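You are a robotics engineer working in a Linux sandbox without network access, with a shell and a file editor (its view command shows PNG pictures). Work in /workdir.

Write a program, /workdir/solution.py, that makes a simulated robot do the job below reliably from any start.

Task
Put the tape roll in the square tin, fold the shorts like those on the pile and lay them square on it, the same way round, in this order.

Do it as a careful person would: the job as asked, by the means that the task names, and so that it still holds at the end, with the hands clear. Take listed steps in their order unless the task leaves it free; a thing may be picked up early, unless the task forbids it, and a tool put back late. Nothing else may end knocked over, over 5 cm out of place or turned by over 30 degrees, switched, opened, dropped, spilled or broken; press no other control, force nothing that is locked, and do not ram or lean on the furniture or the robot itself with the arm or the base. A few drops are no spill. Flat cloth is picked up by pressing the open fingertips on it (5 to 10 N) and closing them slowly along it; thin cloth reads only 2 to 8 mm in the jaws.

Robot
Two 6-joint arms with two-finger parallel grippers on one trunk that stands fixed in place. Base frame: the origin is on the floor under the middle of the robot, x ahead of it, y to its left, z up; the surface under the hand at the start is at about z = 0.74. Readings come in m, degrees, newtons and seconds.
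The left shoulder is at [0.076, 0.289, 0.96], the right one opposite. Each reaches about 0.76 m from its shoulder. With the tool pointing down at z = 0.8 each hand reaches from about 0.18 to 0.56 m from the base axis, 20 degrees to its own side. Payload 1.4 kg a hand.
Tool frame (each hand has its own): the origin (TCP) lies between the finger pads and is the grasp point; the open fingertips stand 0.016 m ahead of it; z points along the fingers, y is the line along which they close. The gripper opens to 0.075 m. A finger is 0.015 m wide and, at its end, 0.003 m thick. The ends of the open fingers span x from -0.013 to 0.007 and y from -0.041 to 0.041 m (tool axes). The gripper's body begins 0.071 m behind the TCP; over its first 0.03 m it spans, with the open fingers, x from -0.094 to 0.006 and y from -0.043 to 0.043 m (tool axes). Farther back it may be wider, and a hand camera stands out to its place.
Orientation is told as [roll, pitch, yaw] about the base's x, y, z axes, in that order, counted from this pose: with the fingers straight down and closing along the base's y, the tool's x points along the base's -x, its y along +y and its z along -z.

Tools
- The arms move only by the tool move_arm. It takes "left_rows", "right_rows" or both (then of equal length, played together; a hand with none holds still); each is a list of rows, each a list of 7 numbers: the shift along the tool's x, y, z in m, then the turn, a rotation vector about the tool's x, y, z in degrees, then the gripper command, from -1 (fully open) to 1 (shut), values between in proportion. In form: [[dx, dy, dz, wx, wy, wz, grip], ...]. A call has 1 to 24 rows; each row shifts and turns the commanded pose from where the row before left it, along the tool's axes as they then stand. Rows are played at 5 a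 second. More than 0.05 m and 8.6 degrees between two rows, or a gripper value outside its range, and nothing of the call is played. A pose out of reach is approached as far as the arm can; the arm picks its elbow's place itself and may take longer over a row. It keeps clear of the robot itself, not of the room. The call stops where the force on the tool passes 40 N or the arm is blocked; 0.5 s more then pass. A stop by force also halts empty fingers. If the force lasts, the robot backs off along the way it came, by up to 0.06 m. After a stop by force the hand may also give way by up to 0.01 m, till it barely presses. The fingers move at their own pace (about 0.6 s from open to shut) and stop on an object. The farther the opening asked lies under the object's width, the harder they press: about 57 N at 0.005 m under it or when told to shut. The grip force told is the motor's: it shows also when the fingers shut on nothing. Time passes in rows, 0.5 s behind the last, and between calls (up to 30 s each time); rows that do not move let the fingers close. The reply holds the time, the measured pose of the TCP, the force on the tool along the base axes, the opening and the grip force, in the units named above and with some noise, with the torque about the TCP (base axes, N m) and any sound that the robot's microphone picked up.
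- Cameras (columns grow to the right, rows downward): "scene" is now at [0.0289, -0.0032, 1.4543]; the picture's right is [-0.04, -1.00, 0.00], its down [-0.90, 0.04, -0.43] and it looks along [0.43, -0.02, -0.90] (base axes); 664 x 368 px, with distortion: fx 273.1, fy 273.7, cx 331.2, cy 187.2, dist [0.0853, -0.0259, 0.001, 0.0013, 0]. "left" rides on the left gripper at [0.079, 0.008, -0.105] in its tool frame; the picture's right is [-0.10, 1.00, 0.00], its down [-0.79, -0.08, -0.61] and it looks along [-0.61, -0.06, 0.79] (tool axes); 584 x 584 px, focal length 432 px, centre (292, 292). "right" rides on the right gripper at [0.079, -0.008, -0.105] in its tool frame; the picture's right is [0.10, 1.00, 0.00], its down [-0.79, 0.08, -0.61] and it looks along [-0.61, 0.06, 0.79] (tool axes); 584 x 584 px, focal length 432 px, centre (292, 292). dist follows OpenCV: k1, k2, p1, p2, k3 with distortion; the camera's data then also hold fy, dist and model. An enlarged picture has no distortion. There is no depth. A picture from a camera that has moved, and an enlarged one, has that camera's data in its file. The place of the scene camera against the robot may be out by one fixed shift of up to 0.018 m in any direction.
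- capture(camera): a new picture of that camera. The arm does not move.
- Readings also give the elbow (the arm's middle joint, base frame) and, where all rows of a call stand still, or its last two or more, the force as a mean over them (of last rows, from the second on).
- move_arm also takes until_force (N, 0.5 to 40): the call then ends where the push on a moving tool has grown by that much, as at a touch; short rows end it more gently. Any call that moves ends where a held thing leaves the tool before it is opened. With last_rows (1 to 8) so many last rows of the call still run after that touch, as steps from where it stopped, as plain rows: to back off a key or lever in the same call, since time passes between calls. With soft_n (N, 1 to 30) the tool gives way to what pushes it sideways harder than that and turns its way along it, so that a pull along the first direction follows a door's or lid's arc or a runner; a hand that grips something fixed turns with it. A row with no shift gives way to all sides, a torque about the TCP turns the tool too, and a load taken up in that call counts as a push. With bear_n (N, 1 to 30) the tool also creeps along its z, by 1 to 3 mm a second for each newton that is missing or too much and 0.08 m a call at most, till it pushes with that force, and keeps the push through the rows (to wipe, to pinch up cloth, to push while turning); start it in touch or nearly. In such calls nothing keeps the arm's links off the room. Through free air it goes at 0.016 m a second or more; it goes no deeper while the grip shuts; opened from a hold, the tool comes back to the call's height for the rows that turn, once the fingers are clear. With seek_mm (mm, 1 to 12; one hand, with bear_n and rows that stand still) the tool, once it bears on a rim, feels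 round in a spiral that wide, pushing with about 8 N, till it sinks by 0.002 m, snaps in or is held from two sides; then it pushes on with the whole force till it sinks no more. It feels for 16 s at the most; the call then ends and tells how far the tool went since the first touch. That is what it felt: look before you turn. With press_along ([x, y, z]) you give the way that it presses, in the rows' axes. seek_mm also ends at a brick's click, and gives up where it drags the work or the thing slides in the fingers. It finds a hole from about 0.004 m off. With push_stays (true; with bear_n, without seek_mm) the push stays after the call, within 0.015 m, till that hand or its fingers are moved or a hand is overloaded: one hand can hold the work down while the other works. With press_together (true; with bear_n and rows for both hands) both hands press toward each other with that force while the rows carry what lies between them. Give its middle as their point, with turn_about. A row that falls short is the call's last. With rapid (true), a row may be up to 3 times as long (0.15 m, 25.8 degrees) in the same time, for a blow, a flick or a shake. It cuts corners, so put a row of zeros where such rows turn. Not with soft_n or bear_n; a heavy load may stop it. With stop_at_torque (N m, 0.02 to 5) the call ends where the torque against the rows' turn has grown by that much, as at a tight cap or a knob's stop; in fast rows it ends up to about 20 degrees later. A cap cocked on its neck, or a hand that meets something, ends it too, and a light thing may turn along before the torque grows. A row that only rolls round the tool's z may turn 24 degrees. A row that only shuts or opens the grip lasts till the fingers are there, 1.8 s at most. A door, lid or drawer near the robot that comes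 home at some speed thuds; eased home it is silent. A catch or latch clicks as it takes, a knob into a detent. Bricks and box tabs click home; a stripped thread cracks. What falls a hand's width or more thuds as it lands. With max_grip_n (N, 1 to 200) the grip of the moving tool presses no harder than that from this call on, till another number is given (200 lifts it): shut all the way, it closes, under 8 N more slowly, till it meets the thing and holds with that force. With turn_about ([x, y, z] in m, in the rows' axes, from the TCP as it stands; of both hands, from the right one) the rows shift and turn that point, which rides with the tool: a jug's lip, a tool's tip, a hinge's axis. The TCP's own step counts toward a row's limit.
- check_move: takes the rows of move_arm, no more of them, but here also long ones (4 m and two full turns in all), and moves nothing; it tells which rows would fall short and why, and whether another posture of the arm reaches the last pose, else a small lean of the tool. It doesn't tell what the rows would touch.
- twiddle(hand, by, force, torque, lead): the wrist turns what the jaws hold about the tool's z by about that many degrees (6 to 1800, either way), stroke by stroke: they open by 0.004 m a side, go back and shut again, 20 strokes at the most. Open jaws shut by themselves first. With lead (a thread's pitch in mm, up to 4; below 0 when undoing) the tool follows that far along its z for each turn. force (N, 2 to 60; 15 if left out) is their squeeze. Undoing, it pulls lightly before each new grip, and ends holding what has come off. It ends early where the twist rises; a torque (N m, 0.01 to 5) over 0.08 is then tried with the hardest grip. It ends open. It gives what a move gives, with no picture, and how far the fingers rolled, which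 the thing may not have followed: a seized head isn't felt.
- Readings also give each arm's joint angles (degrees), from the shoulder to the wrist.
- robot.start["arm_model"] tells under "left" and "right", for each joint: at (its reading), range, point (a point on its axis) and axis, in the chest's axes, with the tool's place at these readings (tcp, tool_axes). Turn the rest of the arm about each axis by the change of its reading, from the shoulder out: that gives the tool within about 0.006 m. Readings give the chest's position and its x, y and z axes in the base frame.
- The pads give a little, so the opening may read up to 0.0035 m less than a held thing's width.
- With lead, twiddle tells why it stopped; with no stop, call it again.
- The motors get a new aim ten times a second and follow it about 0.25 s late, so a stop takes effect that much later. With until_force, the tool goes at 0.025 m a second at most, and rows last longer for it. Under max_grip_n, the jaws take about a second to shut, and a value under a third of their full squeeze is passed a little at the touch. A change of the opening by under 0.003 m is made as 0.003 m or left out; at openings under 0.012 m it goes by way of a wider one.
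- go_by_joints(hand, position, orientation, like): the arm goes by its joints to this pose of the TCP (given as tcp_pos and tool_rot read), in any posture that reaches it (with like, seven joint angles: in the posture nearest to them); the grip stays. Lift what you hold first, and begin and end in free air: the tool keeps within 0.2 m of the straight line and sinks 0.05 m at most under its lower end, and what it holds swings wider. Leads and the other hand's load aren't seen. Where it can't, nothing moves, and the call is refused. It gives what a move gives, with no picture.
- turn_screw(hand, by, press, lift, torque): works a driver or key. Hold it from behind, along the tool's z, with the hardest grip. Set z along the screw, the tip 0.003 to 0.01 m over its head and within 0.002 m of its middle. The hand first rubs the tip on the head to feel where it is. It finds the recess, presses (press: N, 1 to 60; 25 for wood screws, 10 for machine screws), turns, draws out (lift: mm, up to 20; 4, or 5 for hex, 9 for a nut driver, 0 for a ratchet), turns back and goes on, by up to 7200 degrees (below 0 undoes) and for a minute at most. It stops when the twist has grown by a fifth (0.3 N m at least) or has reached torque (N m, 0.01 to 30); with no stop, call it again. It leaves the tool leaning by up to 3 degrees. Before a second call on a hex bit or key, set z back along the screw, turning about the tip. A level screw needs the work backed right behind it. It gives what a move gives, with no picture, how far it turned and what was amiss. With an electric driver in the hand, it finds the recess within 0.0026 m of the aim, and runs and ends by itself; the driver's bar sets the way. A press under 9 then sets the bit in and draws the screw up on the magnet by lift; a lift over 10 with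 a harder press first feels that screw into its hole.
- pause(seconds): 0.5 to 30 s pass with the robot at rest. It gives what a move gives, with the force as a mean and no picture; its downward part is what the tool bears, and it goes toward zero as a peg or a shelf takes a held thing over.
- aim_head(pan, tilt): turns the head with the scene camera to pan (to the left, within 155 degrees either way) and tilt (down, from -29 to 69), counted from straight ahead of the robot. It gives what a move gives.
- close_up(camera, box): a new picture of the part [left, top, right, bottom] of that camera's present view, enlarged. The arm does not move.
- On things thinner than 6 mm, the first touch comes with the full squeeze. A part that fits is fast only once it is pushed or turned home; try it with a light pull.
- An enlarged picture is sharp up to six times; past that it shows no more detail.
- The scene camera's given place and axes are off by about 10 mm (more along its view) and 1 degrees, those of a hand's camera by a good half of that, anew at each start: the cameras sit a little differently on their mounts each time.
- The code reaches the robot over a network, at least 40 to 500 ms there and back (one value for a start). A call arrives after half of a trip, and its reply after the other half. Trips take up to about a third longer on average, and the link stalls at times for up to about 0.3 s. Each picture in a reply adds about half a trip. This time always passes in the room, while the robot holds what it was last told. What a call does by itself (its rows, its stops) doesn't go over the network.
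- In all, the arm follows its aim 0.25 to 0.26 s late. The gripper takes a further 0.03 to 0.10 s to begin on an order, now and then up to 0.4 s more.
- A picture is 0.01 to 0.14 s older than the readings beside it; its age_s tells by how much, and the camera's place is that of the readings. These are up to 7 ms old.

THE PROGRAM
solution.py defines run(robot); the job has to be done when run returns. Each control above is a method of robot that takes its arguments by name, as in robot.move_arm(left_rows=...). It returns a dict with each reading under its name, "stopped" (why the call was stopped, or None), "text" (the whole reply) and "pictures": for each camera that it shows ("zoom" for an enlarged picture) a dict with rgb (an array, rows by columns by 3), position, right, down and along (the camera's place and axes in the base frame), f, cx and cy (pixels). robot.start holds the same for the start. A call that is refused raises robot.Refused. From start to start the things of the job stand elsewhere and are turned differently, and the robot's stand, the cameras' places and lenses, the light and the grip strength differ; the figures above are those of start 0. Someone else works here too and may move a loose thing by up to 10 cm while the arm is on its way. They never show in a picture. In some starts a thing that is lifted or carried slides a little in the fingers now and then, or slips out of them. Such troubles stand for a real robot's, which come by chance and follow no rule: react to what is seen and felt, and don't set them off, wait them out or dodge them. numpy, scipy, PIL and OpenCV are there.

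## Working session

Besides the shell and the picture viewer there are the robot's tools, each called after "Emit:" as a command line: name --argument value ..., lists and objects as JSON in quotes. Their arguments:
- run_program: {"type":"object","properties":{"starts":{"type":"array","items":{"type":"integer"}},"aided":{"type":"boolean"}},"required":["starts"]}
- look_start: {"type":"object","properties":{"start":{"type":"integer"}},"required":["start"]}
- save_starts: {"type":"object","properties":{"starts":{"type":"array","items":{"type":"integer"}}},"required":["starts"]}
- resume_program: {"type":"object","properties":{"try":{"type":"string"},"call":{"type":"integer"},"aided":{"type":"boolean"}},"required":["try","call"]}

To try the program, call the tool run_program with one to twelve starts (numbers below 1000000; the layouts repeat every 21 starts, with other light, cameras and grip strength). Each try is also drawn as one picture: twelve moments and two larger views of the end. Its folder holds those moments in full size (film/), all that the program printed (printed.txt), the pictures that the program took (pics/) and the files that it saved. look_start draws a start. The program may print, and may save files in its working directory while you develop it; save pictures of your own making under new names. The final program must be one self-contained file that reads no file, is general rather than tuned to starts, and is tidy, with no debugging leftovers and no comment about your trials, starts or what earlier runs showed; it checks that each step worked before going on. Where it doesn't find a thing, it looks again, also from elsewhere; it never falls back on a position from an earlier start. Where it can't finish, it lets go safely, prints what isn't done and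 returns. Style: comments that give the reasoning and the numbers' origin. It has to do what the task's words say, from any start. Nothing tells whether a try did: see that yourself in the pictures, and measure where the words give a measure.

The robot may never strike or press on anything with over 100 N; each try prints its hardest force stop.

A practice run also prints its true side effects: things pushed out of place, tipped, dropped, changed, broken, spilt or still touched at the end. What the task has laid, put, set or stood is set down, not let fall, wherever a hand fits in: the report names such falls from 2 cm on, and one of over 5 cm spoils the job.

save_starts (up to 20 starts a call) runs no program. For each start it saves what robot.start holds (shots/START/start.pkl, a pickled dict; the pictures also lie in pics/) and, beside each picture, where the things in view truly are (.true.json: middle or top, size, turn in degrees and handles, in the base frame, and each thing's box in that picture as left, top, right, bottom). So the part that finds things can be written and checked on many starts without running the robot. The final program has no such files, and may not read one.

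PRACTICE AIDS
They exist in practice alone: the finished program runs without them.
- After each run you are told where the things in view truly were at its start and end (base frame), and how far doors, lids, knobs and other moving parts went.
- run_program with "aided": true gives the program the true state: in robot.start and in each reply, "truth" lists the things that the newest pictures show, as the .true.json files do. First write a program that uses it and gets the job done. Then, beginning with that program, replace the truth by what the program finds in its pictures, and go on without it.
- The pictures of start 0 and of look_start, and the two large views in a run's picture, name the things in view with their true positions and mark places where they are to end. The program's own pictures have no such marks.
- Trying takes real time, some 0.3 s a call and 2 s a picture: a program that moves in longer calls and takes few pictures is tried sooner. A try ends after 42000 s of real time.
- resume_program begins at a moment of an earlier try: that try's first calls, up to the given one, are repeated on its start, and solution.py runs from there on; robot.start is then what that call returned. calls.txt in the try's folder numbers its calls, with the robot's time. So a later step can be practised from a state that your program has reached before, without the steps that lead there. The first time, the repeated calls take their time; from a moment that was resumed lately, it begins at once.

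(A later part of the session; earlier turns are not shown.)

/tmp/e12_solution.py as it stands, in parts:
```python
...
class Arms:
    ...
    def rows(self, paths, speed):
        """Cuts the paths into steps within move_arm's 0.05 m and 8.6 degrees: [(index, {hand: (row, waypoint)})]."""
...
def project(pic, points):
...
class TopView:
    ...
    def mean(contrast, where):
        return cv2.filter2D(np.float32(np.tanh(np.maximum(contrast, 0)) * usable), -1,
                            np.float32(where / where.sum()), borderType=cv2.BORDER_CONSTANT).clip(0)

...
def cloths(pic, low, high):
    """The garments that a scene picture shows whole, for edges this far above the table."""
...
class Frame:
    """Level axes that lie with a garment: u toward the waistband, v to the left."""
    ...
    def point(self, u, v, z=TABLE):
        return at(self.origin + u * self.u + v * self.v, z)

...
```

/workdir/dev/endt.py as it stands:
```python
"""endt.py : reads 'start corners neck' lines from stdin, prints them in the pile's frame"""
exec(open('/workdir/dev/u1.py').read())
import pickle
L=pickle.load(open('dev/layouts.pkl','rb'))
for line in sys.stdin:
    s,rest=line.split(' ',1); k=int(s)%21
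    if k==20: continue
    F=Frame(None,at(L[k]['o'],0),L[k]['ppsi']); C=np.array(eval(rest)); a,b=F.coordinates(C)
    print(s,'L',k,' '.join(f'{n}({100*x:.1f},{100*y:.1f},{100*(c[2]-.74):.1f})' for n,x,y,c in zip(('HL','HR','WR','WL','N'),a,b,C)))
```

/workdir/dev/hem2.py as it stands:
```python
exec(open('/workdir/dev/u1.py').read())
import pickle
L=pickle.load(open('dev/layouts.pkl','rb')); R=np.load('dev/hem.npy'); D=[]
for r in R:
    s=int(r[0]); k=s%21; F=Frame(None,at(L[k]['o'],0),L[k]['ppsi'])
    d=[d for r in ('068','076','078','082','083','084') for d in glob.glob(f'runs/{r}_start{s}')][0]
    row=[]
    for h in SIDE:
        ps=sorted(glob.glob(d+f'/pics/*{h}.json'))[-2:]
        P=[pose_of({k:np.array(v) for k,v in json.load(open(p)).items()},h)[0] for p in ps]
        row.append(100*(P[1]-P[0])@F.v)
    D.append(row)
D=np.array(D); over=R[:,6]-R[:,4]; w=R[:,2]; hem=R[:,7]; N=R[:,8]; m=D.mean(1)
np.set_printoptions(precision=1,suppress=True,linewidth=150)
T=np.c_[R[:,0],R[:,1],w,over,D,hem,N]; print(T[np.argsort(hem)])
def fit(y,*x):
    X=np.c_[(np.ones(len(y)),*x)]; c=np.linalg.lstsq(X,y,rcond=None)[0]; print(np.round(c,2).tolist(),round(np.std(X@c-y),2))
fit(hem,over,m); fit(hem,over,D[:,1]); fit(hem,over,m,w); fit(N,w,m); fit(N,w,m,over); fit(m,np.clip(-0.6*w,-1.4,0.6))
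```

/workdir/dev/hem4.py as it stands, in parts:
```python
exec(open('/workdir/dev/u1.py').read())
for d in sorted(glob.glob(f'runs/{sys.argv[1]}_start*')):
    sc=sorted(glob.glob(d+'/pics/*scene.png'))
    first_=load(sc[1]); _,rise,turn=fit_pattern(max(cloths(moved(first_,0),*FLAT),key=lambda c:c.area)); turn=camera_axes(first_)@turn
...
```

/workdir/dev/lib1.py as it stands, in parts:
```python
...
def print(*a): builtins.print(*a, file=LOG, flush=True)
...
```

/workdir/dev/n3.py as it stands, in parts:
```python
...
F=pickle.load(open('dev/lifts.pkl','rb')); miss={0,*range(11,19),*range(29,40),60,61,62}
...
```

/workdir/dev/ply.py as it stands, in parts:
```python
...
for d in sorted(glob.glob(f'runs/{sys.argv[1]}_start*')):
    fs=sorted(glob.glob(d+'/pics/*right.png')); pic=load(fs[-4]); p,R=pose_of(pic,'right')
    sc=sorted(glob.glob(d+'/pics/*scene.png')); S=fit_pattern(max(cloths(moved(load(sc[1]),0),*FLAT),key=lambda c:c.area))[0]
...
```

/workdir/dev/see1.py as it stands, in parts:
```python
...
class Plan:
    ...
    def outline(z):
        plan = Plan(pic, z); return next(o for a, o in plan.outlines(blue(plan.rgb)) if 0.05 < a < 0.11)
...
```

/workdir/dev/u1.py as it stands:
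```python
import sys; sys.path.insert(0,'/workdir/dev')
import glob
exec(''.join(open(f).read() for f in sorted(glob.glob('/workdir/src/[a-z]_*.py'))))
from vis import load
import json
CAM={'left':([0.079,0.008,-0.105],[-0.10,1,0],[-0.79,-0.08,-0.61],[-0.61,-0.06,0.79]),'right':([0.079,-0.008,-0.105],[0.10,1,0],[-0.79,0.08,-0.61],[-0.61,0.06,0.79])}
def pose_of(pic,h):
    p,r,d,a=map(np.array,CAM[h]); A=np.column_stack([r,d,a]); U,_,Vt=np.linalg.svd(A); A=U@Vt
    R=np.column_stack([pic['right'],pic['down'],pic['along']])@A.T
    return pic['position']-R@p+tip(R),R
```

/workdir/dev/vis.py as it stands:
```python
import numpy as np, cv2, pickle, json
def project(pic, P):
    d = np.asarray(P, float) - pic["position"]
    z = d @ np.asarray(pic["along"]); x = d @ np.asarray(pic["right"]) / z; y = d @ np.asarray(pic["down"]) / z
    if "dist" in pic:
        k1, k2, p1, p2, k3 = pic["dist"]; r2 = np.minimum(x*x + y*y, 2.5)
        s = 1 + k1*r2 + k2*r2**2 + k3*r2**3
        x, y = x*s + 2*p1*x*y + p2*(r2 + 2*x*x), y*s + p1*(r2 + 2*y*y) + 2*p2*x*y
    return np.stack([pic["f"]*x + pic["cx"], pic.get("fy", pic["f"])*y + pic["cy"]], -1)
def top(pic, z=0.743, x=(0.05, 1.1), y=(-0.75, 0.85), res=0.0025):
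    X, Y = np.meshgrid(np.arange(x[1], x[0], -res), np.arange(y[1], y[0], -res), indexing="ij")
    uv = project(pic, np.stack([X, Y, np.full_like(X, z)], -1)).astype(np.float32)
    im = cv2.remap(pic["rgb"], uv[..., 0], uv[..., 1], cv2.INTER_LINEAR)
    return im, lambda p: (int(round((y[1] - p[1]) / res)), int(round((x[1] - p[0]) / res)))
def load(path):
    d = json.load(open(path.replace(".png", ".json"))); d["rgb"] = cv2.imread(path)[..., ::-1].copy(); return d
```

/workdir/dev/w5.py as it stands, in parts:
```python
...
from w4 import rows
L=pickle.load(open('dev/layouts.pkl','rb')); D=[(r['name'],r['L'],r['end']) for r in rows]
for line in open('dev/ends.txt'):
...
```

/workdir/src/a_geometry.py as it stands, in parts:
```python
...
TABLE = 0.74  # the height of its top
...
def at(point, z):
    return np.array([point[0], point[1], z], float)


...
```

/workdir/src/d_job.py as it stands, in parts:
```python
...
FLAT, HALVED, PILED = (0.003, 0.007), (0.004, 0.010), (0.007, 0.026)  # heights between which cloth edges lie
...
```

```bash
cd /workdir; cp solution.py old/solution_085.py; cp -r src old/src_085; cat > /tmp/new.txt <<'EOF'
317 [[0.588, -0.425, 0.773], [0.609, -0.453, 0.774], [0.683, -0.337, 0.777], [0.659, -0.321, 0.792],[0.674, -0.141, 0.781]]
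318 [[0.651, -0.461, 0.775], [0.665, -0.465, 0.787], [0.74, -0.364, 0.777], [0.72, -0.358, 0.792],[0.73, -0.171, 0.788]]
319 [[0.685, -0.38, 0.778], [0.714, -0.364, 0.777], [0.807, -0.262, 0.774], [0.78, -0.28, 0.781],[0.817, -0.095, 0.8]]
320 [[0.588, -0.384, 0.774], [0.612, -0.394, 0.783], [0.709, -0.3, 0.776], [0.676, -0.297, 0.79],[0.739, -0.121, 0.796]]
324 [[0.577, -0.493, 0.765], [0.609, -0.481, 0.768], [0.638, -0.363, 0.776], [0.623, -0.352, 0.791],[0.601, -0.169, 0.783]]
325 [[0.683, -0.397, 0.773], [0.715, -0.391, 0.777], [0.755, -0.274, 0.775], [0.736, -0.273, 0.792],[0.726, -0.087, 0.791]]
326 [[0.711, -0.325, 0.771], [0.721, -0.333, 0.78], [0.757, -0.175, 0.776], [0.738, -0.188, 0.79],[0.694, -0.004, 0.793]]
327 [[0.746, -0.376, 0.774], [0.778, -0.386, 0.767], [0.852, -0.298, 0.774], [0.833, -0.306, 0.787],[0.893, -0.123, 0.794]]
328 [[0.719, -0.378, 0.775], [0.729, -0.367, 0.784], [0.748, -0.254, 0.776], [0.729, -0.291, 0.785],[0.678, -0.106, 0.799]]
329 [[0.659, -0.349, 0.774], [0.734, -0.4, 0.774], [0.771, -0.3, 0.775], [0.749, -0.285, 0.799],[0.735, -0.108, 0.786]]
330 [[0.612, -0.542, 0.773], [0.627, -0.548, 0.783], [0.702, -0.417, 0.776], [0.681, -0.413, 0.791],[0.676, -0.225, 0.789]]
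331 [[0.575, -0.487, 0.763], [0.601, -0.472, 0.775], [0.675, -0.328, 0.775], [0.655, -0.352, 0.781],[0.658, -0.164, 0.8]]
EOF
cat /tmp/new.txt >> dev/ends.txt; python dev/endt.py < /tmp/new.txt; python dev/piles.py 085 -1 4 0.001; cat runs/085*/printed.txt; sed -i "s/'082','083','084'/'085','086','087','088'/" dev/hem.py dev/hem2.py
```

```text
317 L 2 HL(16.8,-29.2,3.3) HR(18.9,-32.1,3.4) WR(26.4,-20.5,3.7) WL(24.0,-18.9,5.2) N(25.6,-0.9,4.1)
318 L 3 HL(17.7,-29.7,3.5) HR(19.1,-30.1,4.7) WR(27.1,-20.5,3.7) WL(25.2,-19.7,5.2) N(27.2,-1.1,4.8)
319 L 4 HL(18.4,-30.7,3.8) HR(20.9,-28.5,3.7) WR(28.0,-16.7,3.4) WL(25.7,-19.0,4.1) N(25.7,-0.1,6.0)
320 L 5 HL(17.6,-30.4,3.4) HR(20.2,-30.8,4.3) WR(27.3,-19.3,3.6) WL(24.0,-19.8,5.0) N(25.7,-1.2,5.6)
324 L 9 HL(17.2,-31.4,2.5) HR(20.6,-30.8,2.8) WR(25.7,-19.8,3.6) WL(24.5,-18.4,5.1) N(25.8,-0.0,4.3)
325 L 10 HL(18.0,-31.0,3.3) HR(21.2,-30.8,3.7) WR(26.5,-19.6,3.5) WL(24.7,-19.3,5.2) N(25.8,-0.7,5.1)
326 L 11 HL(18.8,-30.8,3.1) HR(19.6,-31.7,4.0) WR(26.5,-17.1,3.6) WL(24.4,-17.9,5.0) N(23.9,1.0,5.3)
327 L 12 HL(17.8,-29.1,3.4) HR(21.2,-29.2,2.7) WR(26.0,-18.8,3.4) WL(24.4,-20.1,4.7) N(25.4,-0.8,5.4)
328 L 13 HL(20.1,-27.8,3.5) HR(21.4,-27.1,4.4) WR(27.2,-17.2,3.6) WL(24.1,-20.0,4.5) N(25.8,-0.9,5.9)
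329 L 14 HL(14.0,-24.0,3.4) HR(20.4,-30.4,3.4) WR(25.9,-21.2,3.5) WL(24.0,-19.4,5.9) N(25.8,-1.7,4.6)
330 L 15 HL(16.6,-30.3,3.3) HR(18.1,-31.0,4.3) WR(26.6,-18.5,3.6) WL(24.5,-17.9,5.1) N(25.5,0.8,4.9)
331 L 16 HL(17.6,-31.8,2.3) HR(20.1,-30.2,3.5) WR(26.7,-15.4,3.5) WL(24.8,-17.9,4.1) N(24.1,0.9,6.0)
```

View /workdir/m0.png

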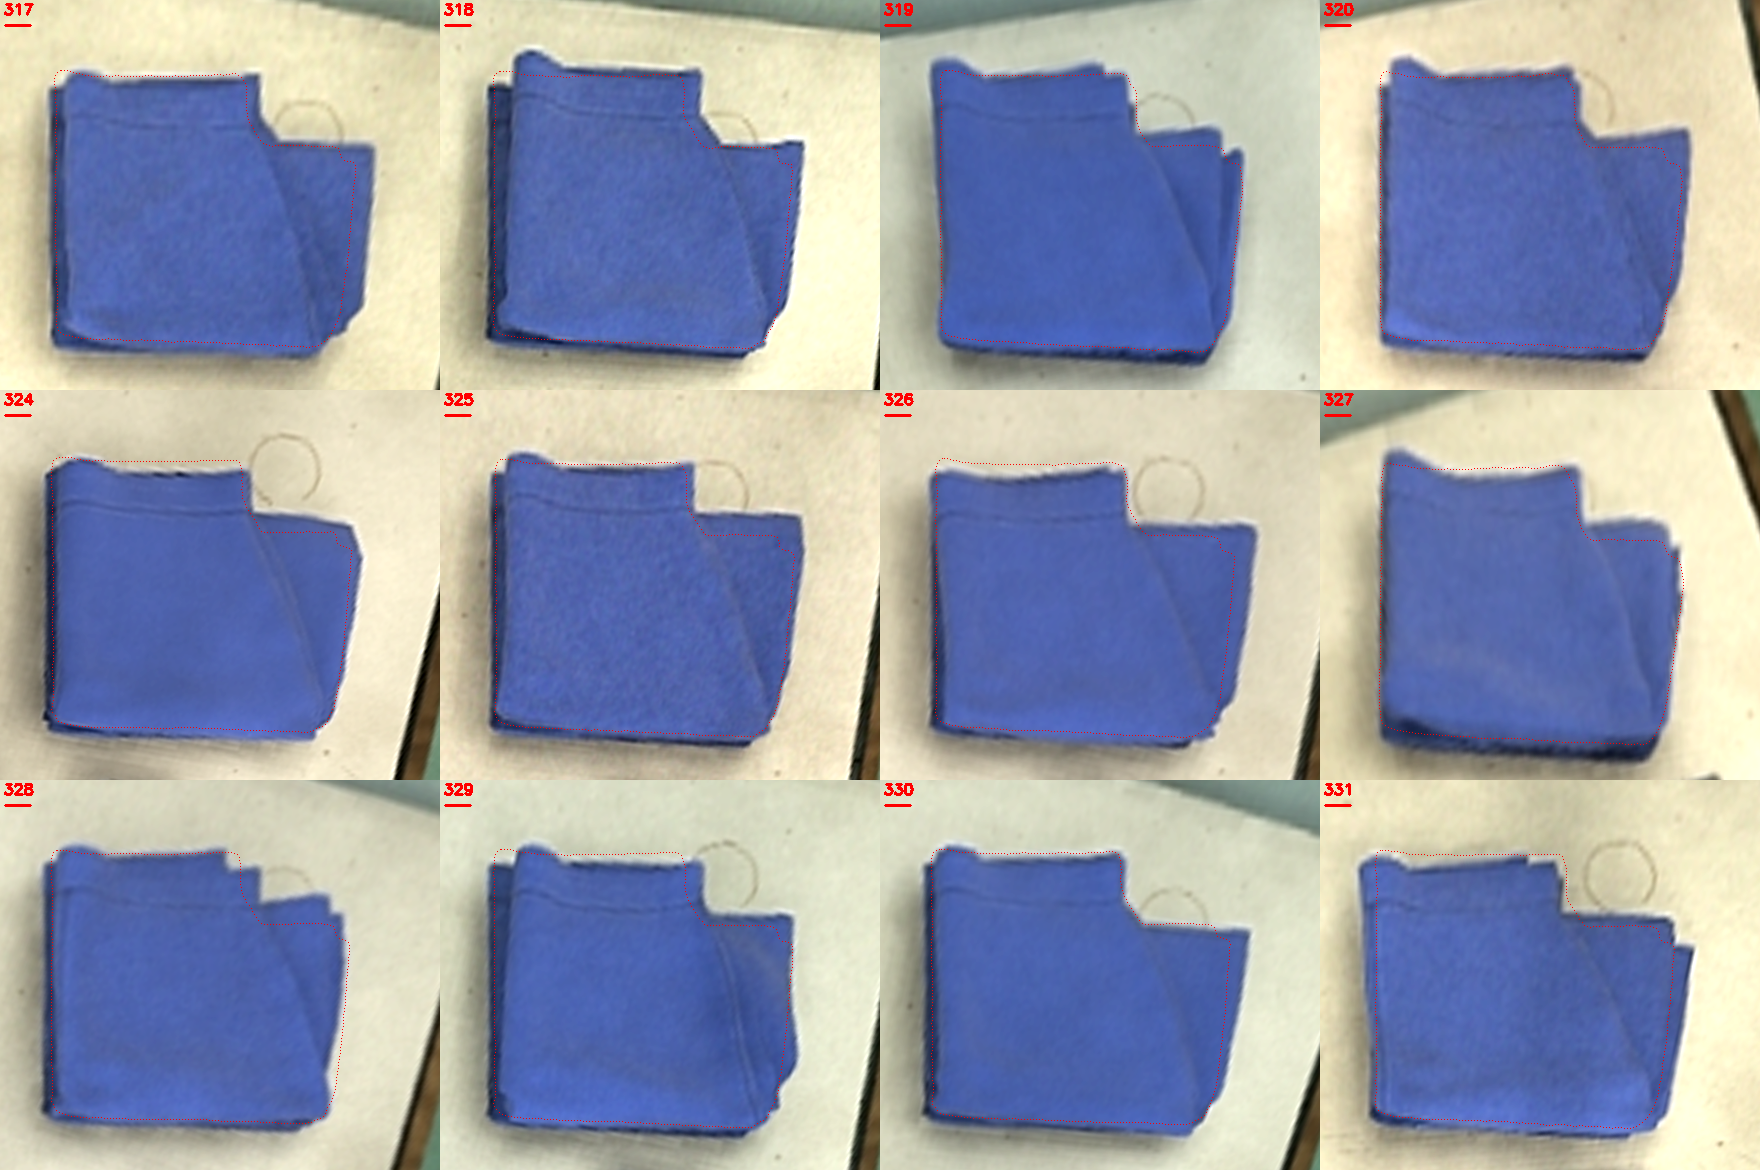

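```bash
cd /workdir; cat > dev/halt.py <<'EOF'
exec(open('/workdir/dev/u1.py').read())
import pickle
L=pickle.load(open('dev/layouts.pkl','rb')); rows=[]
for n in sys.argv[1:]:
    d=glob.glob(f'runs/{n[:3]}_start{n[4:]}')[0]; k=int(n[4:])%21; F=Frame(None,at(L[k]['o'],0),L[k]['ppsi'])
    sc=sorted(glob.glob(d+'/pics/*scene.png')); rs=sorted(glob.glob(d+'/pics/*right.png')); ims=[]
    for p,c in ((sc[-3],None),(sc[-2],F.point(0.15,-0.2))):
        pic=load(p)
        if c is None: c=at(max(cloths(pic,*HALVED),key=lambda c:c.area).outline.mean(0),TABLE)
        x,y=project(pic,c); ims.append(cv2.resize(cv2.getRectSubPix(pic['rgb'],(190,190),(x,y)),(380,380),interpolation=cv2.INTER_CUBIC))
    ims+=[cv2.resize(load(p)['rgb'],(380,380),interpolation=cv2.INTER_AREA) for p in rs[-3:-1]]
    im=np.hstack(ims); cv2.putText(im,n,(3,16),0,0.6,(255,0,0),2); rows.append(im)
cv2.imwrite('m0.png',np.vstack(rows)[...,::-1])
EOF
python dev/halt.py 085_328 085_329 076_307 078_321
```

```text
(no output)
```

View /workdir/m0.png

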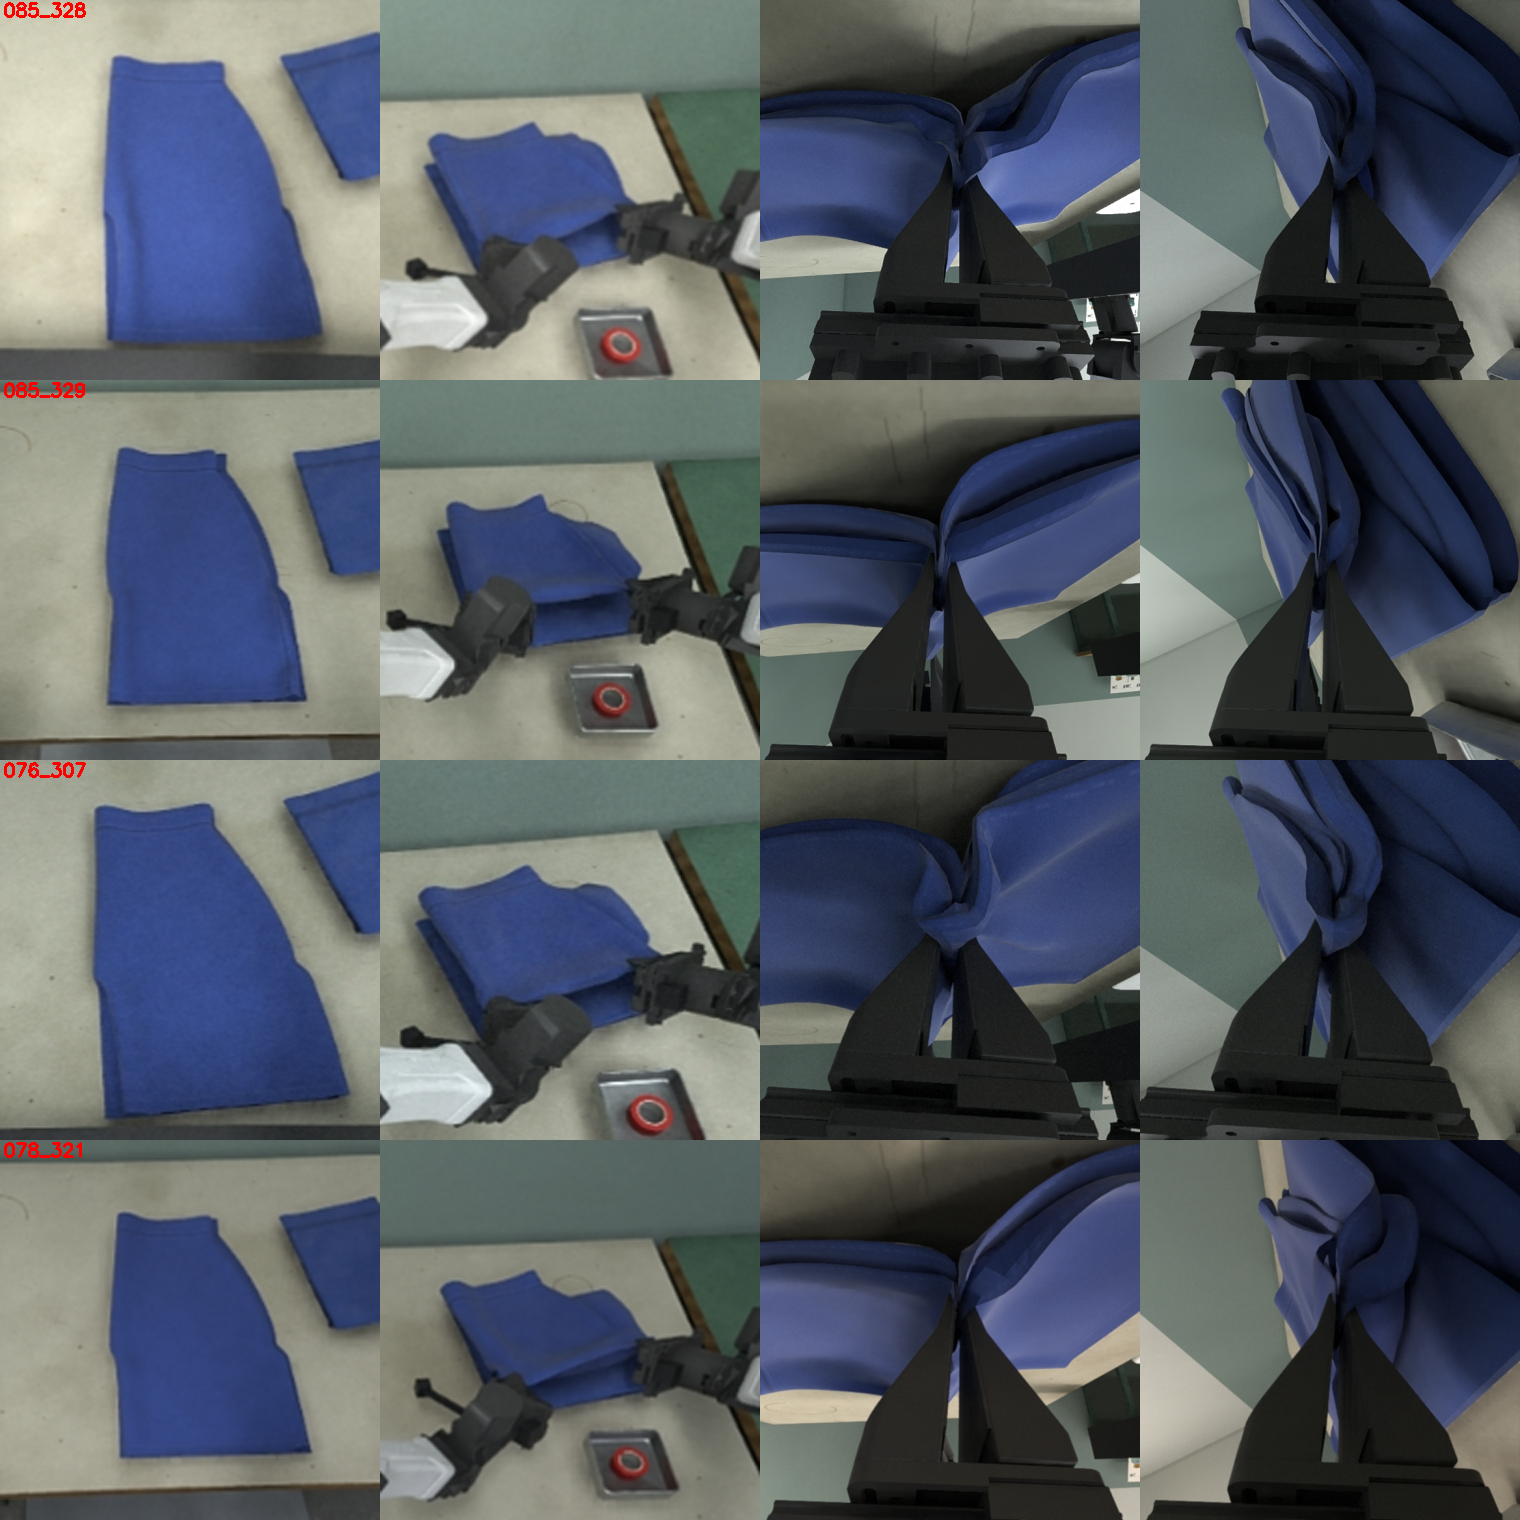

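```bash
cd /workdir; cat > dev/w8.py <<'EOF'
import sys,numpy as np
sys.path.insert(0,'dev'); sys.argv=['','034']
from w4 import rows
g=lambda k:np.array([r[k] for r in rows]); F,U,M,E=g('folded'),g('up'),g('mid'),g('end'); al,ar=g('atl')/10,g('atr')/10
ok=(abs(ar[:,1])>5); print(ok.sum())
Y={'HRv-r':E[:,1,1]-ar[:,1],'HLv-r':E[:,0,1]-ar[:,1],'HRu':E[:,1,0],'HLu':E[:,0,0],'hem-l':E[:,:2,1].min(1)-al[:,1],'spacing':al[:,1]-ar[:,1],'N-l':E[:,4,1]-al[:,1],'WRv-r':E[:,2,1]-ar[:,1],'WRu':E[:,2,0],'Nu':E[:,4,0]}
X={**Y,'upHRu':U[:,1,0],'upHLu':U[:,0,0],'upHRv':U[:,1,1],'upHLv':U[:,0,1],'upWRu':U[:,2,0],'upNu':U[:,4,0],'fHLv':F[:,0,1],'fHLu':F[:,0,0],'wl':g('wmid')[:,0],'wr':g('wmid')[:,1],'dlx':g('dl')[:,0],'drx':g('dr')[:,0],'dly':g('dl')[:,1],'dry':g('dr')[:,1],'dlz':g('dl')[:,2],'drz':g('dr')[:,2],'rlx':g('rl')[:,0],'rly':g('rl')[:,1],'rrx':g('rr')[:,0],'rry':g('rr')[:,1]}
for n,y in Y.items():
    c={k:np.corrcoef(x[ok],y[ok])[0,1] for k,x in X.items() if k!=n}
    print(f'{n} {y[ok].mean():.1f} sd {y[ok].std():.2f}:',' '.join(f'{k}:{v:.2f}' for k,v in sorted(c.items(),key=lambda t:-abs(t[1]))[:9]))
EOF
python dev/w8.py
```

```text
59
HRv-r -6.5 sd 1.17: HRu:0.60 hem-l:0.59 upHRv:0.56 spacing:0.44 upHLv:0.44 fHLv:0.40 HLv-r:0.38 wr:-0.34 rrx:0.33
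HLv-r -6.3 sd 1.88: hem-l:0.82 upHRv:0.47 dlz:0.45 HRv-r:0.38 dry:-0.35 upHLv:0.34 rrx:-0.29 WRu:0.26 upHRu:-0.20
HRu 20.0 sd 1.21: HRv-r:0.60 HLu:0.49 rrx:0.47 upHRu:-0.46 WRv-r:-0.45 N-l:-0.43 wr:-0.34 upHRv:0.34 WRu:-0.33
HLu 16.8 sd 1.36: HRu:0.49 fHLu:-0.48 N-l:-0.42 rlx:0.40 HRv-r:0.31 upHLu:-0.30 spacing:0.29 drz:-0.24 dlz:-0.24
hem-l -27.5 sd 1.00: HLv-r:0.82 HRv-r:0.59 upHRv:0.58 dlz:0.39 upHLv:0.33 upHRu:-0.32 HRu:0.28 dry:-0.22 rrx:-0.17
spacing 20.4 sd 0.59: fHLv:0.57 N-l:-0.50 HRv-r:0.44 upHLv:0.36 drz:-0.36 rrx:0.35 WRu:-0.30 HLu:0.29 fHLu:-0.25
N-l 2.9 sd 1.36: WRv-r:0.79 WRu:0.59 spacing:-0.50 Nu:-0.50 rrx:-0.47 HRu:-0.43 HLu:-0.42 dlz:0.40 fHLv:-0.38
WRv-r 4.3 sd 1.44: N-l:0.79 WRu:0.64 rrx:-0.58 Nu:-0.53 HRu:-0.45 dlx:0.36 dry:-0.32 drz:0.31 fHLv:-0.30
WRu 27.1 sd 1.01: WRv-r:0.64 rrx:-0.62 N-l:0.59 dry:-0.42 dlz:0.39 drz:0.34 HRu:-0.33 spacing:-0.30 drx:-0.26
Nu 26.2 sd 0.94: fHLv:0.55 WRv-r:-0.53 N-l:-0.50 upHLv:0.47 dlx:-0.42 wr:-0.42 rry:0.39 drx:-0.36 upNu:0.31
```

Emit:
run_program --starts '[332,333,334,335,336,337,342,343,344,348,349,350]'

```text
start 332: the program ran to its end; ended at 154 s after 91 calls; force stops 0; side effects: none; picture: runs/086_start332/film.png
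truly, at the start (base frame, m): tape roll middle [0.328, -0.203, 0.749], turned -157.0 degrees; tin top [0.268, -0.323, 0.744], turned -99.0 degrees; blue work shorts middle [0.478, 0.21, 0.743], its own corners (two of the hem, then the upper outer ends) [[0.293, 0.561, 0.747], [0.193, -0.065, 0.746], [0.685, -0.024, 0.747], [0.747, 0.365, 0.751]], the middle of its top edge [0.717, 0.172, 0.742], 100% lying open; square tin middle [0.268, -0.323, 0.755], turned -99.0 degrees; folded work shorts middle [0.573, -0.285, 0.764], turned -89.0 degrees; folded work shorts middle [0.569, -0.292, 0.748], turned -92.0 degrees
truly, at the end (base frame, m): tape roll middle [0.27, -0.322, 0.753], turned -159.0 degrees; tin top [0.268, -0.323, 0.744], turned -99.0 degrees; blue work shorts middle [0.552, -0.274, 0.781], its own corners (two of the hem, then the upper outer ends) [[0.615, -0.447, 0.77], [0.63, -0.444, 0.781], [0.718, -0.323, 0.775], [0.69, -0.328, 0.795]], the middle of its top edge [0.693, -0.141, 0.794], 32% lying open; square tin middle [0.268, -0.323, 0.755], turned -99.0 degrees; front end shield middle [0.28, -0.882, 0.754], turned -99.0 degrees

start 333: the program ran to its end; ended at 169 s after 94 calls; force stops 0; side effects: none; picture: runs/086_start333/film.png
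truly, at the start (base frame, m): tape roll middle [0.376, -0.219, 0.749], turned -78.0 degrees; tin top [0.332, -0.359, 0.744], turned -91.0 degrees; blue work shorts middle [0.466, 0.198, 0.743], its own corners (two of the hem, then the upper outer ends) [[0.235, 0.52, 0.747], [0.222, -0.114, 0.746], [0.704, -0.005, 0.747], [0.711, 0.388, 0.751]], the middle of its top edge [0.708, 0.193, 0.742], 100% lying open; square tin middle [0.332, -0.359, 0.755], turned -91.0 degrees; folded work shorts middle [0.629, -0.282, 0.764], turned -83.0 degrees
truly, at the end (base frame, m): tape roll middle [0.33, -0.364, 0.753], turned -62.0 degrees; tin top [0.332, -0.359, 0.744], turned -91.0 degrees; blue work shorts middle [0.609, -0.269, 0.781], its own corners (two of the hem, then the upper outer ends) [[0.692, -0.43, 0.775], [0.713, -0.432, 0.783], [0.773, -0.286, 0.775], [0.752, -0.296, 0.784]], the middle of its top edge [0.726, -0.11, 0.796], 32% lying open; square tin middle [0.332, -0.359, 0.755], turned -91.0 degrees

start 334: the program ran to its end; ended at 154 s after 93 calls; force stops 0; side effects: none; picture: runs/086_start334/film.png
truly, at the start (base frame, m): tape roll middle [0.459, -0.12, 0.749], turned 123.0 degrees; tin top [0.455, -0.255, 0.744], turned -85.0 degrees; blue work shorts middle [0.532, 0.313, 0.743], its own corners (two of the hem, then the upper outer ends) [[0.268, 0.609, 0.747], [0.321, -0.023, 0.746], [0.789, 0.135, 0.747], [0.756, 0.527, 0.751]], the middle of its top edge [0.773, 0.333, 0.742], 100% lying open; square tin middle [0.455, -0.255, 0.755], turned -85.0 degrees
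truly, at the end (base frame, m): tape roll middle [0.458, -0.265, 0.753], turned 134.0 degrees; tin top [0.455, -0.255, 0.744], turned -85.0 degrees; blue work shorts middle [0.752, -0.088, 0.781], its own corners (two of the hem, then the upper outer ends) [[0.828, -0.238, 0.773], [0.869, -0.244, 0.778], [0.903, -0.153, 0.78], [0.881, -0.139, 0.794]], the middle of its top edge [0.894, 0.041, 0.781], 31% lying open

start 335: the program ran to its end; ended at 103 s after 68 calls; force stops 0; side effects: none; picture: runs/086_start335/film.png
truly, at the start (base frame, m): tape roll middle [0.303, -0.216, 0.749], turned -4.0 degrees; tin top [0.279, -0.384, 0.744], turned -95.0 degrees; blue work shorts middle [0.449, 0.164, 0.743], its own corners (two of the hem, then the upper outer ends) [[0.238, 0.5, 0.747], [0.185, -0.132, 0.746], [0.673, -0.054, 0.747], [0.705, 0.338, 0.751]], the middle of its top edge [0.69, 0.144, 0.742], 100% lying open; square tin middle [0.279, -0.384, 0.755], turned -95.0 degrees; folded work shorts middle [0.55, -0.309, 0.764], turned -92.0 degrees; folded work shorts middle [0.542, -0.321, 0.748], turned -94.0 degrees
truly, at the end (base frame, m): tape roll middle [0.28, -0.389, 0.753], turned -68.0 degrees; tin top [0.279, -0.384, 0.744], turned -95.0 degrees; blue work shorts middle [0.407, 0.296, 0.751], its own corners (two of the hem, then the upper outer ends) [[0.261, 0.509, 0.762], [0.223, 0.484, 0.744], [0.429, 0.042, 0.744], [0.436, 0.07, 0.759]], the middle of its top edge [0.609, 0.124, 0.748], 41% lying open; square tin middle [0.279, -0.384, 0.755], turned -95.0 degrees
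Not done: fold one leg of the shorts over the other; fold the shorts across and lay them square on the pile. Reason: the shorts don't lie spread out

start 336: the program ran to its end; ended at 184 s after 97 calls; force stops 0; side effects: none; picture: runs/086_start336/film.png
truly, at the start (base frame, m): tape roll middle [0.384, -0.188, 0.749], turned -75.0 degrees; tin top [0.384, -0.368, 0.744], turned -93.0 degrees; blue work shorts middle [0.534, 0.186, 0.743], its own corners (two of the hem, then the upper outer ends) [[0.312, 0.514, 0.747], [0.281, -0.119, 0.746], [0.765, -0.024, 0.747], [0.784, 0.368, 0.751]], the middle of its top edge [0.775, 0.174, 0.742], 100% lying open; square tin middle [0.384, -0.368, 0.755], turned -93.0 degrees
truly, at the end (base frame, m): tape roll middle [0.383, -0.371, 0.753], turned -142.0 degrees; tin top [0.384, -0.368, 0.744], turned -93.0 degrees; blue work shorts middle [0.656, -0.305, 0.781], its own corners (two of the hem, then the upper outer ends) [[0.685, -0.495, 0.756], [0.741, -0.494, 0.768], [0.823, -0.343, 0.773], [0.787, -0.354, 0.792]], the middle of its top edge [0.795, -0.162, 0.791], 34% lying open; square tin middle [0.384, -0.368, 0.755], turned -93.0 degrees

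start 337: the program ran to its end; ended at 166 s after 95 calls; force stops 0; side effects: none; picture: runs/086_start337/film.png
truly, at the start (base frame, m): tape roll middle [0.308, -0.116, 0.749], turned 5.0 degrees; tin top [0.36, -0.309, 0.744], turned -92.0 degrees; blue work shorts middle [0.507, 0.245, 0.743], its own corners (two of the hem, then the upper outer ends) [[0.283, 0.572, 0.747], [0.255, -0.061, 0.746], [0.74, 0.036, 0.747], [0.756, 0.429, 0.751]], the middle of its top edge [0.749, 0.234, 0.742], 100% lying open; square tin middle [0.36, -0.309, 0.755], turned -92.0 degrees; folded work shorts middle [0.621, -0.23, 0.764], turned -90.0 degrees; folded work shorts middle [0.614, -0.242, 0.748], turned -93.0 degrees
truly, at the end (base frame, m): tape roll middle [0.358, -0.313, 0.753], turned -7.0 degrees; tin top [0.36, -0.309, 0.744], turned -92.0 degrees; blue work shorts middle [0.599, -0.215, 0.781], its own corners (two of the hem, then the upper outer ends) [[0.646, -0.375, 0.773], [0.681, -0.382, 0.779], [0.754, -0.285, 0.774], [0.719, -0.306, 0.78]], the middle of its top edge [0.759, -0.121, 0.798], 32% lying open; square tin middle [0.36, -0.309, 0.755], turned -92.0 degrees

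start 342: the program ran to its end; ended at 178 s after 99 calls; force stops 0; side effects: none; picture: runs/086_start342/film.png
truly, at the start (base frame, m): tape roll middle [0.341, -0.273, 0.749], turned 86.0 degrees; tin top [0.435, -0.395, 0.744], turned -88.0 degrees; blue work shorts middle [0.534, 0.17, 0.743], its own corners (two of the hem, then the upper outer ends) [[0.283, 0.477, 0.747], [0.31, -0.157, 0.746], [0.784, -0.018, 0.747], [0.767, 0.375, 0.751]], the middle of its top edge [0.776, 0.18, 0.742], 100% lying open; square tin middle [0.435, -0.395, 0.755], turned -88.0 degrees
truly, at the end (base frame, m): tape roll middle [0.437, -0.397, 0.753], turned 54.0 degrees; tin top [0.435, -0.395, 0.744], turned -88.0 degrees; blue work shorts middle [0.659, -0.31, 0.781], its own corners (two of the hem, then the upper outer ends) [[0.737, -0.465, 0.774], [0.775, -0.446, 0.774], [0.839, -0.31, 0.773], [0.811, -0.332, 0.789]], the middle of its top edge [0.773, -0.15, 0.797], 33% lying open; square tin middle [0.435, -0.395, 0.755], turned -88.0 degrees

start 343: the program ran to its end; ended at 162 s after 101 calls; force stops 0; side effects: none; picture: runs/086_start343/film.png
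truly, at the start (base frame, m): tape roll middle [0.437, -0.116, 0.749], turned -74.0 degrees; tin top [0.491, -0.24, 0.744], turned -80.0 degrees; blue work shorts middle [0.512, 0.333, 0.743], its own corners (two of the hem, then the upper outer ends) [[0.22, 0.602, 0.747], [0.334, -0.022, 0.746], [0.785, 0.181, 0.747], [0.713, 0.568, 0.751]], the middle of its top edge [0.749, 0.376, 0.742], 100% lying open; square tin middle [0.491, -0.24, 0.755], turned -80.0 degrees
truly, at the end (base frame, m): tape roll middle [0.49, -0.238, 0.753], turned -110.0 degrees; tin top [0.491, -0.24, 0.744], turned -80.0 degrees; blue work shorts middle [0.707, -0.115, 0.782], its own corners (two of the hem, then the upper outer ends) [[0.801, -0.264, 0.776], [0.811, -0.267, 0.793], [0.873, -0.155, 0.778], [0.852, -0.152, 0.791]], the middle of its top edge [0.84, 0.034, 0.79], 31% lying open

start 344: the program ran to its end; ended at 139 s after 84 calls; force stops 0; side effects: none; picture: runs/086_start344/film.png
truly, at the start (base frame, m): tape roll middle [0.397, -0.056, 0.749], turned 12.0 degrees; tin top [0.491, -0.241, 0.744], turned -76.0 degrees; blue work shorts middle [0.477, 0.333, 0.743], its own corners (two of the hem, then the upper outer ends) [[0.171, 0.584, 0.747], [0.322, -0.032, 0.746], [0.759, 0.198, 0.747], [0.665, 0.579, 0.751]], the middle of its top edge [0.712, 0.39, 0.742], 100% lying open; square tin middle [0.491, -0.241, 0.755], turned -76.0 degrees
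truly, at the end (base frame, m): tape roll middle [0.496, -0.249, 0.753], turned -26.0 degrees; tin top [0.491, -0.241, 0.744], turned -76.0 degrees; blue work shorts middle [0.725, -0.066, 0.781], its own corners (two of the hem, then the upper outer ends) [[0.811, -0.242, 0.766], [0.831, -0.243, 0.785], [0.886, -0.09, 0.775], [0.864, -0.082, 0.792]], the middle of its top edge [0.835, 0.1, 0.785], 32% lying open

start 348: the program ran to its end; ended at 144 s after 85 calls; force stops 0; side effects: none; picture: runs/086_start348/film.png
truly, at the start (base frame, m): tape roll middle [0.346, -0.155, 0.749], turned 104.0 degrees; tin top [0.469, -0.322, 0.744], turned -85.0 degrees; blue work shorts middle [0.543, 0.247, 0.743], its own corners (two of the hem, then the upper outer ends) [[0.278, 0.542, 0.747], [0.334, -0.09, 0.746], [0.801, 0.07, 0.747], [0.766, 0.462, 0.751]], the middle of its top edge [0.784, 0.268, 0.742], 100% lying open; square tin middle [0.469, -0.322, 0.755], turned -85.0 degrees
truly, at the end (base frame, m): tape roll middle [0.471, -0.321, 0.753], turned 38.0 degrees; tin top [0.469, -0.322, 0.744], turned -85.0 degrees; blue work shorts middle [0.723, -0.207, 0.781], its own corners (two of the hem, then the upper outer ends) [[0.75, -0.387, 0.773], [0.765, -0.4, 0.779], [0.852, -0.299, 0.774], [0.829, -0.301, 0.79]], the middle of its top edge [0.894, -0.122, 0.795], 31% lying open

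start 349: the program ran to its end; ended at 157 s after 98 calls; force stops 0; side effects: none; picture: runs/086_start349/film.png
truly, at the start (base frame, m): tape roll middle [0.353, -0.149, 0.749], turned -175.0 degrees; tin top [0.352, -0.365, 0.744], turned -85.0 degrees; blue work shorts middle [0.431, 0.203, 0.743], its own corners (two of the hem, then the upper outer ends) [[0.169, 0.501, 0.747], [0.219, -0.132, 0.746], [0.688, 0.024, 0.747], [0.656, 0.416, 0.751]], the middle of its top edge [0.672, 0.222, 0.742], 100% lying open; square tin middle [0.352, -0.365, 0.755], turned -85.0 degrees; folded work shorts middle [0.61, -0.281, 0.764], turned -69.0 degrees; folded work shorts middle [0.605, -0.285, 0.748], turned -72.0 degrees
truly, at the end (base frame, m): tape roll middle [0.356, -0.373, 0.753], turned 149.0 degrees; tin top [0.355, -0.367, 0.744], turned -86.0 degrees; blue work shorts middle [0.585, -0.268, 0.782], its own corners (two of the hem, then the upper outer ends) [[0.698, -0.4, 0.777], [0.739, -0.369, 0.779], [0.752, -0.272, 0.776], [0.727, -0.296, 0.792]], the middle of its top edge [0.683, -0.111, 0.797], 31% lying open; square tin middle [0.355, -0.367, 0.755], turned -86.0 degrees

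start 350: the program ran to its end; ended at 140 s after 90 calls; force stops 0; side effects: none; picture: runs/086_start350/film.png
truly, at the start (base frame, m): tape roll middle [0.359, -0.195, 0.749], turned -102.0 degrees; tin top [0.397, -0.326, 0.744], turned -90.0 degrees; blue work shorts middle [0.52, 0.234, 0.743], its own corners (two of the hem, then the upper outer ends) [[0.282, 0.551, 0.747], [0.282, -0.083, 0.746], [0.762, 0.035, 0.747], [0.761, 0.428, 0.751]], the middle of its top edge [0.762, 0.234, 0.742], 100% lying open; square tin middle [0.397, -0.326, 0.755], turned -90.0 degrees; folded work shorts middle [0.636, -0.265, 0.764], turned -80.0 degrees; folded work shorts middle [0.633, -0.272, 0.748], turned -82.0 degrees
truly, at the end (base frame, m): tape roll middle [0.397, -0.329, 0.753], turned -104.0 degrees; tin top [0.397, -0.326, 0.744], turned -90.0 degrees; blue work shorts middle [0.607, -0.254, 0.781], its own corners (two of the hem, then the upper outer ends) [[0.704, -0.431, 0.766], [0.718, -0.421, 0.782], [0.761, -0.282, 0.775], [0.747, -0.278, 0.789]], the middle of its top edge [0.714, -0.093, 0.787], 31% lying open; square tin middle [0.397, -0.326, 0.755], turned -90.0 degrees
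```

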